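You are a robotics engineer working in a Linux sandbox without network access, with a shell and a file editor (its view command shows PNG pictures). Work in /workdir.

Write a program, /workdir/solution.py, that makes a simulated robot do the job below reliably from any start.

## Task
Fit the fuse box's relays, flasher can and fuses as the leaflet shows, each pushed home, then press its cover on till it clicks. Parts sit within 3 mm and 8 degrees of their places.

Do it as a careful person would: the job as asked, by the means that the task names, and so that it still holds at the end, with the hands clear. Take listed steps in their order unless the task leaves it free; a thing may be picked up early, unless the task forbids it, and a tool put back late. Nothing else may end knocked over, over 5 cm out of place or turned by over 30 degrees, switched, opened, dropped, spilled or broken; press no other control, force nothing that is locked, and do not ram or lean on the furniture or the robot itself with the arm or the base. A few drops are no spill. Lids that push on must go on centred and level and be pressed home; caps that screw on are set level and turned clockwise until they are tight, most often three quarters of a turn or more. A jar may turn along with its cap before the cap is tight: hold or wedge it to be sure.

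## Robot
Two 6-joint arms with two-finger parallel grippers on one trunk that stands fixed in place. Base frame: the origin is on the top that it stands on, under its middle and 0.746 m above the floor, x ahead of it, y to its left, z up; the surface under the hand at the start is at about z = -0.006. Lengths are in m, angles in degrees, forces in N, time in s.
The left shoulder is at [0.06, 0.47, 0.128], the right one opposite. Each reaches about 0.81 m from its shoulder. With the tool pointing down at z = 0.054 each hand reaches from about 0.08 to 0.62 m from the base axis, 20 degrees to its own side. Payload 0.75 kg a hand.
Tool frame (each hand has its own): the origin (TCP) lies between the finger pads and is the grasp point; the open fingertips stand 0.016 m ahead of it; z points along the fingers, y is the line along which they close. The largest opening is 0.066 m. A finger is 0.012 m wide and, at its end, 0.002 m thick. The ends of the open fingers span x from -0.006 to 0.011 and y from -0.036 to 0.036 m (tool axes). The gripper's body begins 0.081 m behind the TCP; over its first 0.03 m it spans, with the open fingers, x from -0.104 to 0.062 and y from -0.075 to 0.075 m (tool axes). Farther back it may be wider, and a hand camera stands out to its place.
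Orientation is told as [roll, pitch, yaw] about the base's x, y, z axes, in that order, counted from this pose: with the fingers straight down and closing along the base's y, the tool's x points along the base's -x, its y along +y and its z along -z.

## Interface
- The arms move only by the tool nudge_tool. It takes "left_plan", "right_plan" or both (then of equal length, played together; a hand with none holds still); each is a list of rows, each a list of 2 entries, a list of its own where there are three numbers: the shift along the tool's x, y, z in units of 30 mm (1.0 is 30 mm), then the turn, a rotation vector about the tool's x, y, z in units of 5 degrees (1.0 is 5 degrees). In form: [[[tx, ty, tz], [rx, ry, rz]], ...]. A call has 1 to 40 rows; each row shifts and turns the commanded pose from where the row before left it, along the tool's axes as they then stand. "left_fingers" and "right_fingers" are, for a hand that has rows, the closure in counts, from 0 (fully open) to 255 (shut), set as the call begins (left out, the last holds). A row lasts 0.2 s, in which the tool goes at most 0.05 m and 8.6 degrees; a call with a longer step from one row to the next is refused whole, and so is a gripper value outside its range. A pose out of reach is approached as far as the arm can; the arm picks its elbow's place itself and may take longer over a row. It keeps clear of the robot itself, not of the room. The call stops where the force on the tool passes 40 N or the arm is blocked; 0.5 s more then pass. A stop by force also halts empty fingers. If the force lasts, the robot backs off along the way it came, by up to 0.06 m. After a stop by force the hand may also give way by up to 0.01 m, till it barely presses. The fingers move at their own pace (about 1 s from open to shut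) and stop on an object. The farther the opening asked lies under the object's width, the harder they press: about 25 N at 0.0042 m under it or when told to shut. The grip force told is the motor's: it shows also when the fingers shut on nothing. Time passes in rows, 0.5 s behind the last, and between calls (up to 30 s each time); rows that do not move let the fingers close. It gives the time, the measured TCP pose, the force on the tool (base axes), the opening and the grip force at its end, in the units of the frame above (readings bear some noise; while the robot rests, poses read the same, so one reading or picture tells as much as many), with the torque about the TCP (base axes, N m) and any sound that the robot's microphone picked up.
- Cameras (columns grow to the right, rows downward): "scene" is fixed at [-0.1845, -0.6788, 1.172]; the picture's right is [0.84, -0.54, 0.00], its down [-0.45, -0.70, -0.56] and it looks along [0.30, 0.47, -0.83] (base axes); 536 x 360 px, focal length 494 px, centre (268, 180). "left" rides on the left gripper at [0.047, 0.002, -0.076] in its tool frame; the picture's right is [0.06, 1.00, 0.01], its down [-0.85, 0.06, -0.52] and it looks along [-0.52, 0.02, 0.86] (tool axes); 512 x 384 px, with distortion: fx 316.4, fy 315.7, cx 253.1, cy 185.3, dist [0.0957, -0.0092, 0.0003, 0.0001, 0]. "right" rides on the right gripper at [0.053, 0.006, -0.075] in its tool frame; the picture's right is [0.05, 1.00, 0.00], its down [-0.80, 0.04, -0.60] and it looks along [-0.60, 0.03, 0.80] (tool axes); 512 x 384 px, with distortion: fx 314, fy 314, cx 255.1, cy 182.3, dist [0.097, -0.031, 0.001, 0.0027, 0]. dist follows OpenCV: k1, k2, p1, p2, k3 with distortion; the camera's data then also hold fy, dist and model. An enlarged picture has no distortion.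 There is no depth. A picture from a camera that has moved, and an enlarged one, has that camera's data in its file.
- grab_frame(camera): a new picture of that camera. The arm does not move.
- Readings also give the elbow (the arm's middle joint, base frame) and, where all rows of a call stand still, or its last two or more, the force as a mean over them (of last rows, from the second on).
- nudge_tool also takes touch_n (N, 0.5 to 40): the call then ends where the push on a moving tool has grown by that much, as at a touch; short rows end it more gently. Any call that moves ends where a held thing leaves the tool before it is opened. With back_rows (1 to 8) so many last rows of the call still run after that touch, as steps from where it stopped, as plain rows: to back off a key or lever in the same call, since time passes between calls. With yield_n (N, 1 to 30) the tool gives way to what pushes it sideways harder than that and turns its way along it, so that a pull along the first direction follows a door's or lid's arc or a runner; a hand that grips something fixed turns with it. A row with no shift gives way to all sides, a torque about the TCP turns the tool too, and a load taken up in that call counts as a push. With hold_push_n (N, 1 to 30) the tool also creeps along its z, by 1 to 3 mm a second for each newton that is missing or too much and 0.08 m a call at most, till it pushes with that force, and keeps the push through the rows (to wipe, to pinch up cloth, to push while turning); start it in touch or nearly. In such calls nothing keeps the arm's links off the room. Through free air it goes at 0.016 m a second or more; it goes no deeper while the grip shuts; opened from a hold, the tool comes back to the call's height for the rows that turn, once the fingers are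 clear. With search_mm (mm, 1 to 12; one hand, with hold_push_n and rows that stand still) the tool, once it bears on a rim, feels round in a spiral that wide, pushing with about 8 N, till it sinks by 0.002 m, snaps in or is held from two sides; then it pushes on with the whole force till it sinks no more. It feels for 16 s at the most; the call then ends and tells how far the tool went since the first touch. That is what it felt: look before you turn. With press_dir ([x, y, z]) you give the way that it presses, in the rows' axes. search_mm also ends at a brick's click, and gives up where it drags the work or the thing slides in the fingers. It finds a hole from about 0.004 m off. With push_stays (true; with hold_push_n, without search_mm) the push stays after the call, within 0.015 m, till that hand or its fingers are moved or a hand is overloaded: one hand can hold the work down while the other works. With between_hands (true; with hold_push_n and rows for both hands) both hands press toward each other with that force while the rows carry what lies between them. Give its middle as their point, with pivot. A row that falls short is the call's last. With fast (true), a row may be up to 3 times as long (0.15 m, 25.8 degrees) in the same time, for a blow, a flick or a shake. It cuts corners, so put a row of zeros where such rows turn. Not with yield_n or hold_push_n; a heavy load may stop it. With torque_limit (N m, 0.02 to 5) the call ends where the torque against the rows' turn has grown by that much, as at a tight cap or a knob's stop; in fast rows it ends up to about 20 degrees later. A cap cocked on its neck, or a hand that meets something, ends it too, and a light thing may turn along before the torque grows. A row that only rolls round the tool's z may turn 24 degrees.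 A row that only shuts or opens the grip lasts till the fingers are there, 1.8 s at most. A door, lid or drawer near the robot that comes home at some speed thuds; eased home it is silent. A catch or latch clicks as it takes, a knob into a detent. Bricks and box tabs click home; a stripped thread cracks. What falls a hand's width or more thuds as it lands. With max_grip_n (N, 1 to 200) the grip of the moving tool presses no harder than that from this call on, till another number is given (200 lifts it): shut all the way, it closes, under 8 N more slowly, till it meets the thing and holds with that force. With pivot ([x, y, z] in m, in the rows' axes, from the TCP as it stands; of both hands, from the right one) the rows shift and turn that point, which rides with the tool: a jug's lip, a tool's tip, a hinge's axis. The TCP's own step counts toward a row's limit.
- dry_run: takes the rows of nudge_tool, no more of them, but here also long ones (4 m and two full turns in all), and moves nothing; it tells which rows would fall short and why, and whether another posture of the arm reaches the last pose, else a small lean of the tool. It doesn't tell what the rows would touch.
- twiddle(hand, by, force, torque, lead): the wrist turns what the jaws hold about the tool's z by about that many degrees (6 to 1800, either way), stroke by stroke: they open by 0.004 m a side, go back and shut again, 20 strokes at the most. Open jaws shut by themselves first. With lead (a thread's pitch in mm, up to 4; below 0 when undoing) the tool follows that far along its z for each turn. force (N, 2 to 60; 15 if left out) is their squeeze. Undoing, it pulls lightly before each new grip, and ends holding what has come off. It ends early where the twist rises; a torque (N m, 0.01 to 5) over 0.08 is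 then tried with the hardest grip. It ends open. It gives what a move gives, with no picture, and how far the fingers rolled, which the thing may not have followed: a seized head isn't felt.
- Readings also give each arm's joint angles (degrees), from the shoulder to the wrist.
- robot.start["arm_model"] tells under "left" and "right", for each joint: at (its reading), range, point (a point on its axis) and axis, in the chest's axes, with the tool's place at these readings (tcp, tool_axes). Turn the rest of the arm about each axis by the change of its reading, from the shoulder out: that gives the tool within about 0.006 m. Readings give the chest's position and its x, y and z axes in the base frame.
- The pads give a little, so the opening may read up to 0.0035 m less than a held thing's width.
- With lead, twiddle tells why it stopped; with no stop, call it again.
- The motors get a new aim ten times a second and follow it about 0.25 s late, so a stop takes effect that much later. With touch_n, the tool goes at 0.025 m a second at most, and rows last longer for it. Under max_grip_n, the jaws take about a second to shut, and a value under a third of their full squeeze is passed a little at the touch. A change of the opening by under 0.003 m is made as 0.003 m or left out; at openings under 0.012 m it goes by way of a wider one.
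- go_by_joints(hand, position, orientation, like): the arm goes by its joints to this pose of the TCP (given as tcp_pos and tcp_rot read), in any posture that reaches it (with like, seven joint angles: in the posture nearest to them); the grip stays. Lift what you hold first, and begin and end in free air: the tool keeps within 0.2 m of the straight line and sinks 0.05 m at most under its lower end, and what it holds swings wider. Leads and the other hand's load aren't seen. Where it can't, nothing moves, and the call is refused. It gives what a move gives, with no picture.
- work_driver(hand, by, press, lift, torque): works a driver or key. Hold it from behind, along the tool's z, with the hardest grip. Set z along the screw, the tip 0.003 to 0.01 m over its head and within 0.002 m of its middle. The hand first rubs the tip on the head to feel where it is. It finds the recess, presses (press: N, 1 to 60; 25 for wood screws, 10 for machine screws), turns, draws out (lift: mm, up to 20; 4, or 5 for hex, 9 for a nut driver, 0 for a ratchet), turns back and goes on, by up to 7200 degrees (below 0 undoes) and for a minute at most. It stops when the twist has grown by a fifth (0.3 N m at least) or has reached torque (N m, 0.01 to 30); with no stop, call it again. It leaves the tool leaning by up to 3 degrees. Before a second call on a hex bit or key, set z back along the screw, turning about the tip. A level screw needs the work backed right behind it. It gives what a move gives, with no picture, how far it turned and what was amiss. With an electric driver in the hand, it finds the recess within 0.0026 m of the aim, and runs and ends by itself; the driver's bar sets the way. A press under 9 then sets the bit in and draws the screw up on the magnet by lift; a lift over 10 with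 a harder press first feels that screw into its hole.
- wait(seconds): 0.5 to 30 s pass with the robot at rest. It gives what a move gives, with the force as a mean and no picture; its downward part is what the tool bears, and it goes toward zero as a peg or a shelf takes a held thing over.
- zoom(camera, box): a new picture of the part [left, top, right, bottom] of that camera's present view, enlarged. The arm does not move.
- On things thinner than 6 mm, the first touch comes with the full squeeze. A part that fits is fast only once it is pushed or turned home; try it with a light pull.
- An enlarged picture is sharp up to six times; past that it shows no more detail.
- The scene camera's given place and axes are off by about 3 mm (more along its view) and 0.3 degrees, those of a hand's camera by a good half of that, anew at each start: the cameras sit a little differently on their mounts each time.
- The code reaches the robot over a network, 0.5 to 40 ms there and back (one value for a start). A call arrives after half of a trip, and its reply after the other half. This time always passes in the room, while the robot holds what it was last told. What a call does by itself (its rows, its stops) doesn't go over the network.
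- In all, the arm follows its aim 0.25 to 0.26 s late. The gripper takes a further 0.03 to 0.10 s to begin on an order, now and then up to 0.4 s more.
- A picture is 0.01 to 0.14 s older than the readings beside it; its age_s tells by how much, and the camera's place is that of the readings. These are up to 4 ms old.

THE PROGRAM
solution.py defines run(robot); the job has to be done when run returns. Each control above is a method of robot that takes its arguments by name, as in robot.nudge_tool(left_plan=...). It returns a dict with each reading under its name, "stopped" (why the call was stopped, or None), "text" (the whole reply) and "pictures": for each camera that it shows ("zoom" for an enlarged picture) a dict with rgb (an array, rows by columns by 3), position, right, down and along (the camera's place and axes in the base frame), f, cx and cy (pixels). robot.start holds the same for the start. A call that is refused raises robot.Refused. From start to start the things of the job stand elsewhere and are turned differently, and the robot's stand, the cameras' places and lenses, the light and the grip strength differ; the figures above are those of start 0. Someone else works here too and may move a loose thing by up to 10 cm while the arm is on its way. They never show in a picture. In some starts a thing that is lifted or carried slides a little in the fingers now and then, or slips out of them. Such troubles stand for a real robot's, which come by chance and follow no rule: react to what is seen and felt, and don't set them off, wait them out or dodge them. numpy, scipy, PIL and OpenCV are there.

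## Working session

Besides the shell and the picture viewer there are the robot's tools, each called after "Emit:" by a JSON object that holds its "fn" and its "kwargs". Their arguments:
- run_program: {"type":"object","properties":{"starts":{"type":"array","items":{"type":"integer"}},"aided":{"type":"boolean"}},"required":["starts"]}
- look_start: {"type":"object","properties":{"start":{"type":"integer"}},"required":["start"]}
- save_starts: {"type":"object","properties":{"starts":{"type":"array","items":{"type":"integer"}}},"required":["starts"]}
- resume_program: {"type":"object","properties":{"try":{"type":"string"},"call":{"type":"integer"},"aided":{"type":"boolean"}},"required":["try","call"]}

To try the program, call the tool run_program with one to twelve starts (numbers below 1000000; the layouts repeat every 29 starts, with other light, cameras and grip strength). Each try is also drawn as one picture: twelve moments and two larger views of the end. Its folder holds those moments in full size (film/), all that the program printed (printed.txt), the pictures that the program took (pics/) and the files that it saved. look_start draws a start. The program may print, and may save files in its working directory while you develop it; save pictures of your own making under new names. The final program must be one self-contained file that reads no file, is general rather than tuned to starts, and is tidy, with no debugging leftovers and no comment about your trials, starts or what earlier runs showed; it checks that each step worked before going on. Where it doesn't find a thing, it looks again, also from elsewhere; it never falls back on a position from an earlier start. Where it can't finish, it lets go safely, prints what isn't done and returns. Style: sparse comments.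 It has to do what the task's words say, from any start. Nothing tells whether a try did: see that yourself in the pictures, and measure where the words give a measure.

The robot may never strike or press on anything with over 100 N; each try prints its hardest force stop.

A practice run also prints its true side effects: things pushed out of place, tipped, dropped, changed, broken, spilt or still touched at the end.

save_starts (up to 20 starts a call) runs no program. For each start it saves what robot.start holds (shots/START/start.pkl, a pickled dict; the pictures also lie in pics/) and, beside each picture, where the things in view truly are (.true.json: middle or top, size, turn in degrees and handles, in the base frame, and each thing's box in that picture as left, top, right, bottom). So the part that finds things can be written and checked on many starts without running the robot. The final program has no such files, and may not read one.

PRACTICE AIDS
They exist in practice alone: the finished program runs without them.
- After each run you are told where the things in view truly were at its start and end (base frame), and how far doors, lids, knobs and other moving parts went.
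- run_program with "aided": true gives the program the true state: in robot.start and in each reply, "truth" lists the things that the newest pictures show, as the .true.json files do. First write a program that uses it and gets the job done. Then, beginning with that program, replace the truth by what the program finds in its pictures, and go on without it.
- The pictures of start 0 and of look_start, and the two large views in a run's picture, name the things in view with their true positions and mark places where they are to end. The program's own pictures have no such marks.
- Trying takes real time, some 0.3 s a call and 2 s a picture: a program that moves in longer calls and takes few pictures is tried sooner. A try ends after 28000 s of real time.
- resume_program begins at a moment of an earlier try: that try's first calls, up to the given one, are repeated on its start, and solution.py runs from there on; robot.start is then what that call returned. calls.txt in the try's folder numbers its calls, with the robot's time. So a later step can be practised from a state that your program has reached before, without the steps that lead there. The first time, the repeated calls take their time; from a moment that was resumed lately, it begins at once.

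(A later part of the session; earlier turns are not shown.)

```bash
cd /workdir && wc -l src/*.py && cat build.py && cat src/a_geom.py src/b_shape.py
```

```text
    99 src/a_geom.py
   153 src/b_shape.py
   198 src/c_view.py
   200 src/d_arm.py
    55 src/dev.py
    16 src/e1.py
    27 src/e2.py
    19 src/e3.py
    21 src/e4.py
    27 src/e5.py
   119 src/e_room.py
   146 src/f_box.py
    78 src/g_part.py
   101 src/h_leaflet.py
   227 src/i_find.py
   261 src/j_hands.py
    72 src/lib0.py
     5 src/t1.py
    60 src/t2.py
    18 src/t3.py
     9 src/t4.py
    13 src/t5.py
    20 src/t6.py
    17 src/t7.py
  1961 total
import sys,glob,re
# build.py [final | extra.py]
arg=sys.argv[1] if len(sys.argv)>1 else ''
parts=[open(f).read() for f in sorted(glob.glob('/workdir/src/[a-z]_*.py'))]
if arg=='final':
    s=''.join(l for l in ''.join(parts).splitlines(True) if '#dbg' not in l).rstrip()+'\n'
else:
    s=parts[0]+open('/workdir/src/dev.py').read()+''.join(parts[1:])
    open('/workdir/tmp/lib.py','w').write(s)
    s+=(open(arg).read() if arg else '')+'\nrun = devrun(run)\n'
open('/workdir/solution.py','w').write(s); compile(s,'solution.py','exec'); print(len(s.splitlines()),'lines')
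"""Fits relays, flasher can and fuses into the fuse box as its leaflet shows, then presses the cover on."""
import copy
import itertools

import cv2
import numpy as np
from scipy.optimize import linear_sum_assignment
from scipy.spatial import ConvexHull
from scipy.spatial.transform import Rotation

MM = 0.001
X, Y, Z = np.eye(3)


# ---------------------------------------------------------------- poses

def rot(degrees):
    return cv2.Rodrigues(np.radians(np.asarray(degrees, float)))[0]


def about(axis, degrees):
    """Rotations about one axis, for an array of angles."""
    K, angle = np.cross(np.eye(3), axis), np.radians(degrees)[..., None, None]
    return np.eye(3) + np.sin(angle) * K + (1 - np.cos(angle)) * (K @ K)


def rotvec(R):
    return np.degrees(Rotation.from_matrix(R[:3, :3]).as_rotvec())


def pose(R=None, p=None):
    T = np.eye(4)
    if R is not None:
        T[:3, :3] = R[:3, :3]
    if p is not None:
        T[:3, 3] = p
    return T


def shift(p):
    return pose(p=p)


def turn(degrees, centre=(0, 0, 0)):
    R = rot(degrees)
    return pose(R, centre - R @ centre)


def inv(T):
    return pose(T[:3, :3].T, -T[:3, :3].T @ T[:3, 3])


def apply(T, points):
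    return np.asarray(points, float) @ T[:3, :3].T + T[:3, 3]


def norm(v):
    return np.linalg.norm(v, axis=-1)


def unit(v):
    v = np.asarray(v, float)
    return v / np.maximum(norm(v), 1e-12)[..., None]


def swing(a, b):
    """The least rotation that takes direction a to direction b."""
    axis = np.cross(a, b)
    return rot(unit(axis) * np.degrees(np.arctan2(norm(axis), np.dot(a, b))))


def heading(v):
    return np.degrees(np.arctan2(v[1], v[0]))


def wrap(angle, period=360):
    return (angle + period / 2) % period - period / 2


def apart(A, B):
    """Distance (m) and angle (degrees) between two poses."""
    return norm(A[:3, 3] - B[:3, 3]), norm(rotvec(A[:3, :3].T @ B[:3, :3]))


def deviation(A, B, point=(0, 0, 0)):
    """Shift (m) of a point that rides with the pose, and turn (radians), from pose B to pose A."""
    return np.r_[apply(A, point) - apply(B, point), np.radians(rotvec(A[:3, :3] @ B[:3, :3].T))]


def distance_from(frame, half, points):
    """Distance of points from a block; negative inside it."""
    outside = np.abs(apply(inv(frame), points)) - half
    return norm(outside.clip(0)) + outside.max(-1).clip(None, 0)


def blend(A, B, t):
    return pose(A[:3, :3] @ rot(t * rotvec(A[:3, :3].T @ B[:3, :3])), (1 - t) * A[:3, 3] + t * B[:3, 3])


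# ---------------------------------------------------------------- shapes

class Shape:
    """Points on the edges of convex solids; sizes are given in mm and scaled."""

    def __init__(self, scale, spacing):
        self.unit, self.spacing = scale * MM, spacing
        self.rows, self.solids, self.corners = [], [], []

    def edge(self, a, b, face1, face2, radius=0.0, mode="any", dark=(0, 0, 0), tag=0, spacing=None):
        """mode: 'any' is seen with either face, 'outline' with one, 'both' with both."""
        a, b = np.array(a, float), np.array(b, float)
        n = max(1, int(round(norm(b - a) / (spacing or self.spacing))))
        kind = ("any", "outline", "both").index(mode)
        for t in (np.arange(n) + 0.5) / n:
            self.rows.append(np.r_[(a + t * (b - a)) * self.unit, unit(b - a), unit(face1), unit(face2), dark,
                                   radius * self.unit, kind, len(self.solids), tag])

    def solid(self, corners):
        corners = np.array(corners, float) * self.unit
        self.solids.append(np.unique(ConvexHull(corners).equations.round(7), axis=0))
        self.corners.append(corners)

    def block(self, low, high, radius=0.0, skip=(), **marks):
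        ends = np.array([np.add(low, radius), np.subtract(high, radius)], float)
        for along in range(3):
            u, v = (along + 1) % 3, (along + 2) % 3
            for i in (0, 1):
                for j in (0, 1):
                    if (u, i) in skip or (v, j) in skip:
                        continue
                    a, b = ends[0].copy(), ends[1].copy()
                    a[u] = b[u] = ends[i, u]
                    a[v] = b[v] = ends[j, v]
                    self.edge(a, b, np.eye(3)[u] * (2 * i - 1), np.eye(3)[v] * (2 * j - 1), radius, **marks)
        self.solid([(x, y, z) for x in (low[0], high[0]) for y in (low[1], high[1]) for z in (low[2], high[2])])

    def drum(self, r, low, high, radius=0.0, sides=40):
        ring = [rot(Z * 360 * k / sides) @ X for k in range(sides + 2)]
        for a, b, c in zip(ring, ring[1:], ring[2:]):
            for z, face, bend in ((low, -Z, 0.0), (high - radius, Z, radius)):
                self.edge(a * (r - bend) + Z * z, b * (r - bend) + Z * z, a + b, face, bend)
            self.edge(b * r + Z * low, b * r + Z * (high - radius), a + b, b + c, mode="outline")
        self.solid([a * r + Z * z for a in ring[:sides:2] for z in (low, high)])

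    def done(self, centre=None):
        rows = np.array(self.rows)
        self.point, self.tangent, self.face1, self.face2, self.dark = np.split(rows[:, :15], 5, axis=1)
        self.radius, self.mode, self.owner, self.tag = rows[:, 15:].T
        self.hull = np.vstack(self.corners or [self.point])
        self.centre = (self.hull.min(0) + self.hull.max(0)) / 2 if centre is None else centre
        return self

    def hides(self, points, eye, owner=None):
        hidden = np.zeros(len(points), bool)
        for k, planes in enumerate(self.solids):
            start = points @ planes[:, :3].T + planes[:, 3] + 0.12 * MM
            rate = (eye - points) @ planes[:, :3].T
            t = -start / np.where(np.abs(rate) < 1e-12, 1e-12, rate)
            enter = np.where(rate <= -1e-12, t, 0).max(1).clip(0)
            hit = enter < np.where(rate > -1e-12, t, 1).min(1).clip(None, 1)
            hidden |= hit if owner is None else hit & (owner != k)
        return hidden

    def seen_from(self, eye):
        """Indices and places of the edge points that an eye at this place sees."""
        sight = unit(eye - self.point)
        one, two = (sight * self.face1).sum(1) > 0, (sight * self.face2).sum(1) > 0
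        index = np.flatnonzero(np.choose(self.mode.astype(int), [one | two, one ^ two, one & two]))
        out = unit(self.face1[index] + self.face2[index])
        side = unit(np.cross(self.tangent[index], sight[index]))
        side *= np.sign((side * out).sum(1))[:, None]
        points = self.point[index] + self.radius[index, None] * np.where((one ^ two)[index, None], side, out)
        clear = ~self.hides(points, eye, self.owner[index])
        return index[clear], points[clear]


BLADE = 11.0
HEIGHT = {"fuse": 22.0, "relay": 25.0, "can": 30.0, "cover": 62.0}
SEATS = [(40.0 * (k - 2), 24.5) for k in range(5)] + [(21.0 * (k - 4), -24.0) for k in range(9)]
COVER = len(SEATS)
BOX_HEIGHT, LEDGE, FOAM = 30.0, 10.0, 20.0
BODY, BLADES, LABEL, GLASS, FIRST_SEAT = 0, 1, 2, 3, 10


def part_shape(kind, scale):
    shape = Shape(scale, 1.6)
    if kind == "cover":
        shape.block((-35, -7, 46), (35, 7, 62), 2, mode="outline")
        shape.block((-106.5, -50.5, 0), (106.5, 50.5, 46), 0.3, tag=GLASS, spacing=10, skip=[(2, 0)])
        return shape.done(Z * 54 * shape.unit)
    if kind == "fuse":
        shape.block((-3.4, -14, 0), (3.4, 14, 19.6), 0.6, skip=[(2, 1)])
        shape.block((-4.5, -14.6, 18.9), (4.5, 14.6, 22), 0.6)
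        blades = [(0, y, 4.1) for y in (-8.25, 8.25)]
    else:
        blades = [(x, y, 3.2) for x in (-8, 8) for y in (-6, 6)]
    if kind == "relay":
        for s in (-1, 1):
            shape.edge((7.5 * s, -5.1, 25.1), (7.5 * s, 5.1, 25.1), Z, Z, tag=LABEL)
            shape.edge((-7.5, 5.1 * s, 25.1), (7.5, 5.1 * s, 25.1), Z, Z, tag=LABEL)
        shape.block((-14, -14, 0), (14, 14, 25), 1.0)
    if kind == "can":
        shape.drum(14.8, 0, 3)
        shape.drum(14, 3, 30, 1.9)
    for x, y, w in blades:
        shape.block((x - 1, y - w, 1.5 - BLADE), (x + 1, y + w, 0), tag=BLADES, skip=[(2, 0)])
        for s in (-1, 1):
            shape.edge((x + 0.3 * s, y - w + 0.8, -BLADE), (x + 0.3 * s, y + w - 0.8, -BLADE),
                       -Z, X * s - 0.45 * Z, mode="outline", tag=BLADES)
    return shape.done()


def box_shape(scale, fitted, spacing=4.0):
    """The fuse box about the middle of its deck; fitted gives the kind of part in each filled seat."""
    shape = Shape(scale, spacing)
    for seat, (x, y) in enumerate(SEATS):
        length = 9.9 if seat < 5 else 13.0
        for dx in () if seat in fitted else (-8, 8) if seat < 5 else (0,):
            middle = np.array([x + dx, y, 0])
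            for out, along in ((X * 1.15, Y * length), (-X * 1.15, Y * length),
                               (Y * length, X * 1.15), (-Y * length, X * 1.15)):
                bevel, low, high = Z - unit(out), middle + out - Z * 1.15, middle + out + unit(out) * 1.2
                marks = dict(dark=-unit(out), tag=FIRST_SEAT + seat)
                shape.edge(low - along, low + along, bevel, bevel, **marks)
                shape.edge(high - along, high + along, Z, bevel, mode="outline", **marks)
    shape.block((-102, -46.3, -10), (102, 46.3, 0))
    shape.block((-107.1, -51.2, -30.2), (107.1, 51.2, -10), 2.5, spacing=2 * spacing)
    for seat, kind in fitted.items():
        x, y = SEATS[seat]
        a, b = (5.5, 15.5) if kind == "fuse" else (15, 15)
        shape.solid([(x + i, y + j, z) for i in (-a, a) for j in (-b, b) for z in (0, HEIGHT[kind] + 1)])
    return shape.done()


def finger_corners(gap, sign, sections=3):
    cuts = ((16.2, -2.3, 7.65, -0.07, 1.43), (-25, -18.1, 15.7, 4.3, 20), (-66, -34, 24, 8, 39))[:sections]
    return np.array([[(x, sign * (0.51 * gap / MM + y), z) for x, y in ((a, inner), (b, inner), (b, outer), (a, outer))]
                     for z, a, b, inner, outer in cuts])


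def finger_shape(gap):
    shape = Shape(1, 2)
    for sign in (-1, 1):
        tip, root = finger_corners(gap, sign, 2)
        faces = [sign * np.cross(root[k] - tip[k], tip[k - 3] - tip[k]) for k in range(4)]
        for k in range(4):
            shape.edge(tip[k], root[k], faces[k - 1], faces[k], mode="outline")
            shape.edge(tip[k], tip[k - 3], Z, faces[k], mode="outline", spacing=0.8)
        shape.solid(np.r_[tip, root])
    return shape.done()
```

```bash
cd /workdir && cat src/c_view.py src/d_arm.py
```

```text
# ---------------------------------------------------------------- pictures

def sample(image, uv):
    uv = np.asarray(uv, np.float32)
    flat = uv.reshape(uv.shape[0], -1, 2)
    out = cv2.remap(image, flat, None, cv2.INTER_LINEAR, borderMode=cv2.BORDER_REPLICATE)
    return out.reshape(uv.shape[:-1] + image.shape[2:])


class View:
    """An undistorted picture, the pose of its camera and a mask of what the robot hides in it."""

    def __init__(self, picture, camera):
        self.rgb = np.ascontiguousarray(picture["rgb"])
        self.f = picture["f"]
        self.centre = np.array([picture["cx"], picture["cy"]]) - 0.5
        self.size = np.array(self.rgb.shape[1::-1])
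        self.camera = camera
        self.hidden = np.zeros(self.rgb.shape[:2], np.uint8)
        self.tone = np.log(cv2.GaussianBlur(self.rgb.astype(np.float32), (0, 0), 0.9) + 25)
        self.channels = {}

    def within(self, frame):
        other = copy.copy(self)
        other.camera = inv(frame) @ self.camera
        return other

    def facing(self, plane, half, pixels):
        """The picture as if taken square on to a plane, of a patch about the plane's origin."""
        camera = pose(plane[:3, :3] @ np.diag([1.0, -1, -1]), self.camera[:3, 3])
        origin = apply(inv(camera), plane[:3, 3])
        size = (2 * np.array(half) * pixels).astype(int)
        grid = np.stack(np.meshgrid(*(np.arange(n) + 0.5 - n / 2 for n in size), [0]), -1)[:, :, 0]
        uv = self.project(apply(camera, origin + grid / pixels))
        cx, cy = size / 2 - origin[:2] * pixels
        other = View(dict(rgb=sample(self.rgb, uv), f=origin[2] * pixels, cx=cx, cy=cy), camera)
        other.hidden = (~self.shows(uv)).astype(np.uint8)
        return other

    def project(self, points):
        local = apply(inv(self.camera), points)
        return self.centre + self.f * local[..., :2] / np.maximum(local[..., 2:], 1e-3)

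    def rays(self, uv):
        flat = (np.asarray(uv, float) - self.centre) / self.f
        return unit(np.concatenate([flat, np.ones_like(flat[..., :1])], -1) @ self.camera[:3, :3].T)

    def on_level(self, uv, z):
        rays, eye = self.rays(uv), self.camera[:3, 3]
        return eye + rays * (z - eye[2]) / np.minimum(rays[..., 2:], -1e-3)

    def pixels(self, point):
        """Pixels per metre at this point."""
        return self.f / max(apply(inv(self.camera), point)[2], 0.02)

    def shows(self, uv, margin=3):
        inside = np.all((uv >= margin) & (uv <= self.size - 1 - margin), axis=-1)
        at = np.clip(np.round(uv), 0, self.size - 1).astype(int)
        return inside & (self.hidden[at[..., 1], at[..., 0]] == 0)

    def hide(self, corners, margin=0.0):
        corners = corners[apply(inv(self.camera), corners)[:, 2] > 0.01]
        if len(corners) >= 3:
            hull = cv2.convexHull(np.clip(self.project(corners), -2e4, 2e4).astype(np.int32))
            cv2.fillConvexPoly(self.hidden, hull, 1)
            cv2.polylines(self.hidden, [hull], True, 1, 1 + int(2 * margin * min(map(self.pixels, corners))))

    def outline(self, shape, T):
        """The shape's visible edge points: index, place, pixel, normal in the picture, and its dark side."""
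        index, local = shape.seen_from(apply(inv(T), self.camera[:3, 3]))
        points = apply(T, local)
        uv = self.project(points)
        along = unit(self.project(points + shape.tangent[index] @ T[:3, :3].T * 1e-4) - uv)
        normal = along[:, ::-1] * [-1, 1]
        dark = ((self.project(points + shape.dark[index] @ T[:3, :3].T * 1e-4) - uv) * normal).sum(1)
        return index, points, uv, normal, np.sign(dark.round(6))

    def edge_channels(self, step):
        """Edge strength for each of 12 directions, on a grid of step pixels."""
        if step not in self.channels:
            tone = cv2.GaussianBlur(self.tone, (0, 0), max(0.5, 0.3 * step))
            gx, gy = (cv2.Sobel(tone, cv2.CV_32F, *d, scale=0.125) for d in ((1, 0), (0, 1)))
            xx, xy, yy = (gx * gx).sum(2), (gx * gy).sum(2), (gy * gy).sum(2)
            angle, power = 0.5 * np.arctan2(2 * xy, xx - yy), np.hypot(2 * xy, xx - yy)
            floor = max(12 * float(np.median(power)), (0.09 / max(3.0, step)) ** 2)
            strength = power / (power + floor + 0.5 * cv2.GaussianBlur(power, (0, 0), 1.5 * step))
            layers = []
            for k in range(12):
                layer = (strength * np.cos(angle - np.pi * k / 12) ** 16).astype(np.float32)
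                layer[self.hidden > 0] = 0.15
                layers.append(cv2.dilate(layer, np.ones((step | 1, step | 1), np.uint8))[::step, ::step])
            self.channels[step] = np.array(layers)
        return self.channels[step]

    def edges_along(self, uv, normal, dark, reach):
        """The strongest edges across each point: their offsets in pixels and weights."""
        offsets = np.arange(-reach - 2, reach + 3)
        line = uv[:, None] + normal[:, None] * offsets[:, None]
        along = (normal[:, ::-1] * [1, -1])[:, None]
        profile = sum(sample(self.tone, line + along * k) for k in (-3, -1.5, 0, 1.5, 3)) / 5
        slope = (profile[:, 2:] - profile[:, :-2]) / 2
        size = np.where(dark[:, None] * slope.sum(2) > 0, 0, norm(slope))
        left, mid, right = size[:, :-2], size[:, 1:-1], size[:, 2:]
        peak = (mid > left) & (mid >= right) & self.shows(line[:, 2:-2], 1)
        place = offsets[2:-2] + 0.5 * (right - left) / np.maximum(2 * mid - left - right, 1e-9)
        power = np.where(peak, mid, 0) ** 2
        floor = max(3.5 * float(np.median(norm(slope))), 0.012) ** 2
        rival = np.where(dark == 0, 0.06, 1.0)[:, None] * power.max(1, keepdims=True)
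        weight = power / (power + min(floor, 0.03 ** 2) + np.maximum(rival - power, 0))
        best = np.argsort(-weight, axis=1)[:, :5]
        weight = np.take_along_axis(weight, best, 1)
        return np.where(weight > 0, np.take_along_axis(place, best, 1), 0), weight ** 2


class Fit:
    """A shape's pose as found in a picture, and how many of its edges were there."""

    def __init__(self, T, support=(), tags=(), information=0):
        self.T, self.support, self.tags, self.information = T, np.array(support), np.array(tags), information
        self.score = float(self.support.sum() / (len(self.support) + 4))

    def share(self, tags):
        chosen = np.isin(self.tags, tags)
        return float(self.support[chosen].sum() / (chosen.sum() + 1))


def belief(metres, degrees, axes=np.eye(3)):
    """The information matrix of a pose that is known this well along and about these axes."""
    A = np.kron(np.eye(2), axes[:3, :3])
    return A @ np.diag(np.r_[np.ones(3) * metres, np.ones(3) * np.radians(degrees)] ** -2.0) @ A.T


def refine(view, shape, T, prior, reach, anchor=None, rounds=5):
    """Moves a pose until the shape's edges lie on the picture's; the anchor pose pulls with the prior's weight."""
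    anchor = T if anchor is None else anchor
    fine = float(np.clip(0.13 * MM * view.pixels(apply(T, shape.centre)), 0.8, 1.6))
    wide = max(reach * view.pixels(apply(T, shape.centre)) / 2, 1.5 * fine)
    sigmas = np.geomspace(wide, fine, rounds * 3).reshape(rounds, 3)
    for stage in list(sigmas) + [[fine] * 3]:
        index, points, uv, normal, dark = view.outline(shape, T)
        seen = view.shows(uv)
        if seen.sum() < 12:
            return Fit(T)
        index, points, uv, normal, dark = index[seen], points[seen], uv[seen], normal[seen], dark[seen]
        offsets, weights = view.edges_along(uv, normal, dark, int(2.5 * stage[0]) + 2)
        middle = apply(T, shape.centre)
        local = apply(inv(view.camera), points)
        push = np.c_[normal, -(normal * local[:, :2]).sum(1) / local[:, 2]] * view.f / local[:, 2:]
        push = push @ view.camera[:3, :3].T
        J = np.c_[push, np.cross(points - middle, push)]
        away = deviation(T, anchor, shape.centre)
        step = np.zeros(6)
        for sigma in np.repeat(stage, 2):
            likely = weights * np.exp(-0.5 * ((offsets - (J @ step)[:, None]) / sigma) ** 2)
            total = likely.sum(1)
            target = (likely * offsets).sum(1) / (total + 1e-12)
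            trust = total / (total + 0.15) / (2 * sigma) ** 2
            information = (J.T * trust) @ J
            step = np.linalg.solve(information + prior, J.T @ (trust * target) - prior @ away)
        T = shift(step[:3]) @ turn(np.degrees(step[3:]), middle) @ T
    support = (np.sqrt(weights) * np.exp(-0.5 * ((offsets - (J @ step)[:, None]) / (1.3 * fine)) ** 2)).max(1)
    return Fit(T, support, shape.tag[index], information)


def slide(view, shape, poses, reach, grain, keep=4):
    """Slides each pose's outline over the picture; gives the best (score, moved pose, pose)."""
    pixels = view.pixels(apply(poses[0], shape.centre))
    step = int(np.clip(round(grain * pixels), 1, 10))
    n = int(np.clip(reach * pixels / step, 1, 110))
    layers = np.pad(view.edge_channels(step), ((0, 0), (2 * n, 2 * n), (2 * n, 2 * n)), constant_values=0.15)
    grid = np.arange(-n, n + 1)
    far = 0.03 * (grid[:, None] ** 2 + grid ** 2) / n ** 2
    found = []
    for T in poses:
        _, _, uv, normal, _ = view.outline(shape, T)
        cells = np.round(uv / step).astype(int) + n
        bins = np.round(np.arctan2(normal[:, 1], normal[:, 0]) * 12 / np.pi).astype(int) % 12
        near = np.all((cells >= 0) & (cells + 2 * n < layers.shape[:0:-1]), axis=1)
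        total = np.zeros((2 * n + 1, 2 * n + 1), np.float32)
        for (u, v), k in zip(cells[near], bins[near]):
            total += layers[k, v:v + 2 * n + 1, u:u + 2 * n + 1]
        total = total / (near.sum() + 4) - far
        middle = apply(T, shape.centre)
        for _ in range(min(keep, 1 + 8 // len(poses))):
            v, u = np.unravel_index(total.argmax(), total.shape)
            moved = view.camera[:3, :2] @ [u - n, v - n] * step / view.pixels(middle)
            found.append((float(total[v, u]), shift(moved) @ T, T))
            total[max(v - 3, 0):v + 4, max(u - 3, 0):u + 4] = -1
    return sorted(found, key=lambda item: -item[0])[:keep]


def track(view, shape, T, prior, reach, turns=((0, 0, 0),)):
    """The best fit of a shape near a pose."""
    guesses = slide(view, shape, [turn(degrees, apply(T, shape.centre)) @ T for degrees in turns], reach, 0.0007, 3)
    fits = [refine(view, shape, guess, prior, 0.0015, anchor=T) for guess in [T] + [guess for _, guess, _ in guesses]]
    return max(fits, key=lambda fit: fit.score - 5 * norm(deviation(fit.T, T, shape.centre)[:3]))


# ---------------------------------------------------------------- arms

SHOULDER = {"left": np.array([0.06, 0.47, 0.128]), "right": np.array([0.06, -0.47, 0.128])}
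UPPER_ARM, FOREARM, HAND = np.array([0.05955, 0, 0.3]), 0.3, 0.1997
FLANGE, DOWN = rot(Y * 90), np.diag([-1.0, 1, -1])
JOINT_LOW, JOINT_HIGH = np.array([(-165, -95, 26, -165, 14, -171), (165, 66, 165, 165, 122, 171)])
SLACK = np.array([0.15, 0.76, 0.38, 0.12, 0.15, 0.12])  # degrees by which each joint trails its aim
JITTER = np.array([0.05, 0.1, 0.2, 0.2, 0.2, 0.25])  # degrees by which it misses by chance
GIVE = np.array([0.3, 0.145, 0.15, 0.6, 0.6, 2.0])  # degrees per N m
TIP = np.array([2.7, 0, 16.2]) * MM
WIDE = 0.066
HAND_BALLS = np.array([(0, 0, -35, 30), (0, -35, -55, 26), (0, 35, -55, 26), (0, -58, -93, 22), (0, 58, -93, 22),
                       (0, -28, -95, 28), (0, 28, -95, 28), (0, 0, -130, 42), (0, 0, -190, 38), (46, 0, -88, 21),
                       (-84, 0, -114, 29), (-50, 0, -128, 26)]) * MM
BALL_RADII = np.r_[HAND_BALLS[:, 3], [0.036] * 5, [0.04] * 5, 0.07, 0.075]


class Trouble(Exception):
    """A step didn't work."""


def chain(side, q):
    """Elbow, wrist and tool axes at these joint angles."""
    upper = about(Z, q[..., 0]) @ about(Y, q[..., 1])
    fore = upper @ about(Y, q[..., 2] - 90)
    elbow = SHOULDER[side] + upper @ UPPER_ARM
    axes = fore @ about(X, q[..., 3]) @ about(Y, q[..., 4]) @ about(X, q[..., 5]) @ FLANGE
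    return elbow, elbow + fore[..., 0] * FOREARM, axes


def forward(side, q):
    _, wrist, axes = chain(side, q)
    return pose(axes, wrist + axes[:, 2] * HAND)


def backward(side, T):
    """Joint angles for a tool pose; out of reach, the elbow comes out straight."""
    wrist = T[:3, 3] - T[:3, 2] * HAND - SHOULDER[side]
    span, upper, kink = norm(wrist), norm(UPPER_ARM), heading(UPPER_ARM[::-2])
    lift, bend = np.degrees(np.arccos(np.clip([(upper ** 2 + span ** 2 - FOREARM ** 2) / (2 * upper * span),
                                               (span ** 2 - upper ** 2 - FOREARM ** 2) / (2 * upper * FOREARM)], -1, 1)))
    q = [heading(wrist), heading([wrist[2], norm(wrist[:2])]) - lift - kink, bend + kink]
    rest = (rot(Z * q[0]) @ rot(Y * (q[1] + q[2] - 90))).T @ T[:3, :3] @ FLANGE.T
    return np.r_[q, heading([-rest[2, 0], rest[1, 0]]), heading([rest[0, 0], norm(rest[1:, 0])]),
                 heading([rest[0, 2], rest[0, 1]])]


def levers(side, q, point):
    """How a point of the tool shifts (m) and turns (radians) per radian of each joint."""
    here = forward(side, q)
    return np.array([deviation(forward(side, q + d), here, point) for d in np.eye(6) * 0.01]).T / np.radians(0.01)


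def sag(side, q):
    """Degrees by which the arm's weight turns each joint."""
    elbow, wrist, axes = chain(side, q + np.r_[np.zeros((1, 6)), np.eye(6) * 0.1])
    energy = 9.81 * (0.9 * elbow + 1.16 * wrist + 0.75 * axes @ [-0.008, 0, 0.09])[:, 2]
    return GIVE * (energy[0] - energy[1:]) / np.radians(0.1)


def within_range(q):
    return bool(np.all((q > JOINT_LOW) & (q < JOINT_HIGH)))


def camera_pose(picture):
    axes = Rotation.from_matrix(np.c_[picture["right"], picture["down"], picture["along"]])
    return pose(axes.as_matrix(), picture["position"])


class Arm:
    """q and aim are the joint angles as read and as commanded; q + offsets are the true ones."""

    def __init__(self, robot, side):
        self.robot, self.side = robot, side
        self.offsets = np.zeros(6)
        self.read(robot.start)
        self.aim, self.bias = self.q - sag(side, self.q), np.zeros(6)
        self.lens = robot.start["pictures"][side]
        self.mount = self.bracket = inv(self.tool) @ camera_pose(self.lens)
        self.other = None
        self.load = None

    def read(self, reply):
        axes = Rotation.from_euler("xyz", reply[self.side + "_tcp_rot"], degrees=True).as_matrix() @ DOWN
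        self.q = backward(self.side, pose(axes, reply[self.side + "_tcp_pos"]))
        self.gap = reply[self.side + "_finger_gap"]
        self.force = np.array(reply[self.side + "_force"])

    @property
    def tool(self):
        return forward(self.side, self.q + self.offsets)

    def joints(self, T):
        return backward(self.side, T) - self.offsets

    def balls(self, q):
        """Centres of spheres that cover the hand and the arm."""
        elbow, wrist, axes = chain(self.side, q + self.offsets)
        hand = wrist[..., None, :] + (HAND_BALLS[:, :3] + Z * HAND) @ np.swapaxes(axes, -1, -2)
        shoulder = SHOULDER[self.side] + 0 * elbow
        links = [a + t * (b - a) for a, b in ((wrist, elbow), (elbow, shoulder)) for t in np.linspace(0.17, 0.95, 5)]
        return np.concatenate([hand, np.stack(links + [shoulder - Z * 0.02, shoulder - Z * 0.09], -2)], -2)

    def play(self, aims, gap=None, **options):
        """Commands these joint angles one after the other; gives the last reply."""
        rows = []
        for aim in aims:
            for n in itertools.count(1):
                poses = [forward(self.side, q) for q in np.linspace(self.aim, aim, n + 1)]
                steps = [inv(A) @ B for A, B in zip(poses, poses[1:])]
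                if all(norm(step[:3, 3]) < 0.047 and norm(rotvec(step)) < 8.2 for step in steps):
                    break
            rows += [[(step[:3, 3] / 0.03).tolist(), (rotvec(step) / 5).tolist()] for step in steps]
            self.aim = aim
        if gap is not None:
            options[self.side + "_fingers"] = int(np.clip(round(255 * (1 - gap / WIDE)), 0, 255))
        for first in range(0, len(rows), 40):
            before = self.q  #dbg
            reply = self.robot.nudge_tool(**{self.side + "_plan": rows[first:first + 40]}, **options)
            self.read(reply)
            self.other.read(reply)
            MOVES.append(dict(side=self.side, before=before, aims=aims, q=self.q, reply=reply, options=options, last=first + 40 >= len(rows), tag=TAG[0]))  #dbg
            if reply["stopped"]:
                log("STOPPED", self.side, reply["text"])  #dbg
                self.aim, self.bias = self.q - sag(self.side, self.q), np.zeros(6)
                raise Trouble(f"the {self.side} arm was stopped: {reply['stopped']}")
        return reply

    def fingers(self, gap, **options):
        return self.play([self.aim] * 2, gap, **options)

    def steer(self, path, gap=None, free=True):
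        """Takes the joints along a path, aiming each ahead by its sag and slack; in free air, learns from the miss."""
        steps = np.sign(np.diff([self.q, *path], axis=0).round(2))
        ways = itertools.accumulate(steps, lambda last, way: np.where(way, way, last))
        self.play([q - sag(self.side, q) + self.bias + way * SLACK for q, way in zip(path, ways)], gap)
        if free:
            miss = path[-1] - self.q
            self.bias += 0.75 * np.clip(miss, -1.5, 1.5) - 0.45 * np.clip(miss, -JITTER, JITTER)

    def glide(self, T, speed=0.08, gap=None, free=True):
        start = self.tool
        distance, angle = apart(start, T)
        n = int(max(1, np.ceil(distance / (0.2 * speed)), np.ceil(angle / 6)))
        shares = np.r_[np.arange(1, n), n - 0.3, n] / n
        self.steer([self.joints(blend(start, T, t)) for t in shares], gap, free)

    def lower(self, T, point, depth, tolerance):
        """Aims with the wrist, then lowers the shoulder alone, so that a point of the tool passes its place in T."""
        shoulder, wrist = np.eye(6)[1], np.arange(6) >= 3
        for attempt in range(4):
            J = levers(self.side, self.q + self.offsets, point)[[0, 1, 2, 5]]
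            change = np.linalg.pinv(J * (shoulder + wrist)) @ deviation(T, self.tool, point)[[0, 1, 2, 5]]
            aimed = self.q + np.degrees(change) * wrist
            log("  trim", J @ (change * wrist) * [1000, 1000, 1000, 57.3], "height", -deviation(T, self.tool, point)[2] * 1000)  #dbg
            if attempt == 3 or norm(J @ (change * wrist) * [1, 1, 0, 0.05]) < tolerance:
                break
            self.steer([aimed] * 2)
        drop = shoulder * np.degrees(change[1] - depth / J[2, 1])
        self.steer([aimed + drop * t for t in (0.05, 0.3, 0.55, 0.8, 1)], free=False)
        for _ in range(5):
            log("  lowered", dv(self.tool, T, point), self.force)  #dbg
            if deviation(T, self.tool, point)[2] > 0.7 * depth or self.force[2] > 7.5:
                break
            self.play([self.aim - shoulder * GIVE * 4.5 * J[2, 1]] * 2)
        return deviation(T, self.tool, point)[2]

    def relax(self, gap=None):
        """Takes the strain off the joints where they stand."""
        self.steer([self.q] * 2, gap, free=False)

    def press(self, T, force, point):
        """Aims so that a point of the tool bears straight down with this force once the tool is at T."""
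        q = self.joints(T)
        torque = levers(self.side, q + self.offsets, point)[2] * -force
        aim = q - sag(self.side, q) + self.bias + GIVE * torque + np.clip(torque, -1, 1) * SLACK
        return self.play(list(np.linspace(self.aim, aim, 4)[1:]))

    def look(self, points=None, pad=0.006):
        """An undistorted picture, enlarged to these points."""
        size = np.array(self.lens["rgb"].shape[1::-1])
        low, high = np.zeros(2), size
        if points is not None:
            local = apply(inv(self.tool @ self.mount), np.atleast_2d(points))
            pixels = self.lens["f"] / np.maximum(local[:, 2:], 0.03)
            uv = local[:, :2] * pixels + [self.lens["cx"], self.lens["cy"]]
            low, high = np.clip((uv - pad * pixels).min(0), 0, size), np.clip((uv + pad * pixels).max(0), 0, size)
            half = size * np.clip(((high - low) / size).max(), 1 / 6, 1) / 2
            middle = np.clip((low + high) / 2, half, size - half)
            low, high = middle - half, middle + half
        picture = self.robot.zoom(camera=self.side, box=np.r_[low, high].round().astype(int).tolist())["pictures"]["zoom"]
        self.q = backward(self.side, camera_pose(picture) @ inv(self.bracket))
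        view = View(picture, self.tool @ self.mount)
        for arm in (self, self.other):
            for sign in (-1, 1):
                view.hide(apply(arm.tool, finger_corners(arm.gap, sign).reshape(-1, 3) * MM), 0.8 * MM)
        keep_view(self, view, picture)  #dbg
        return view
```

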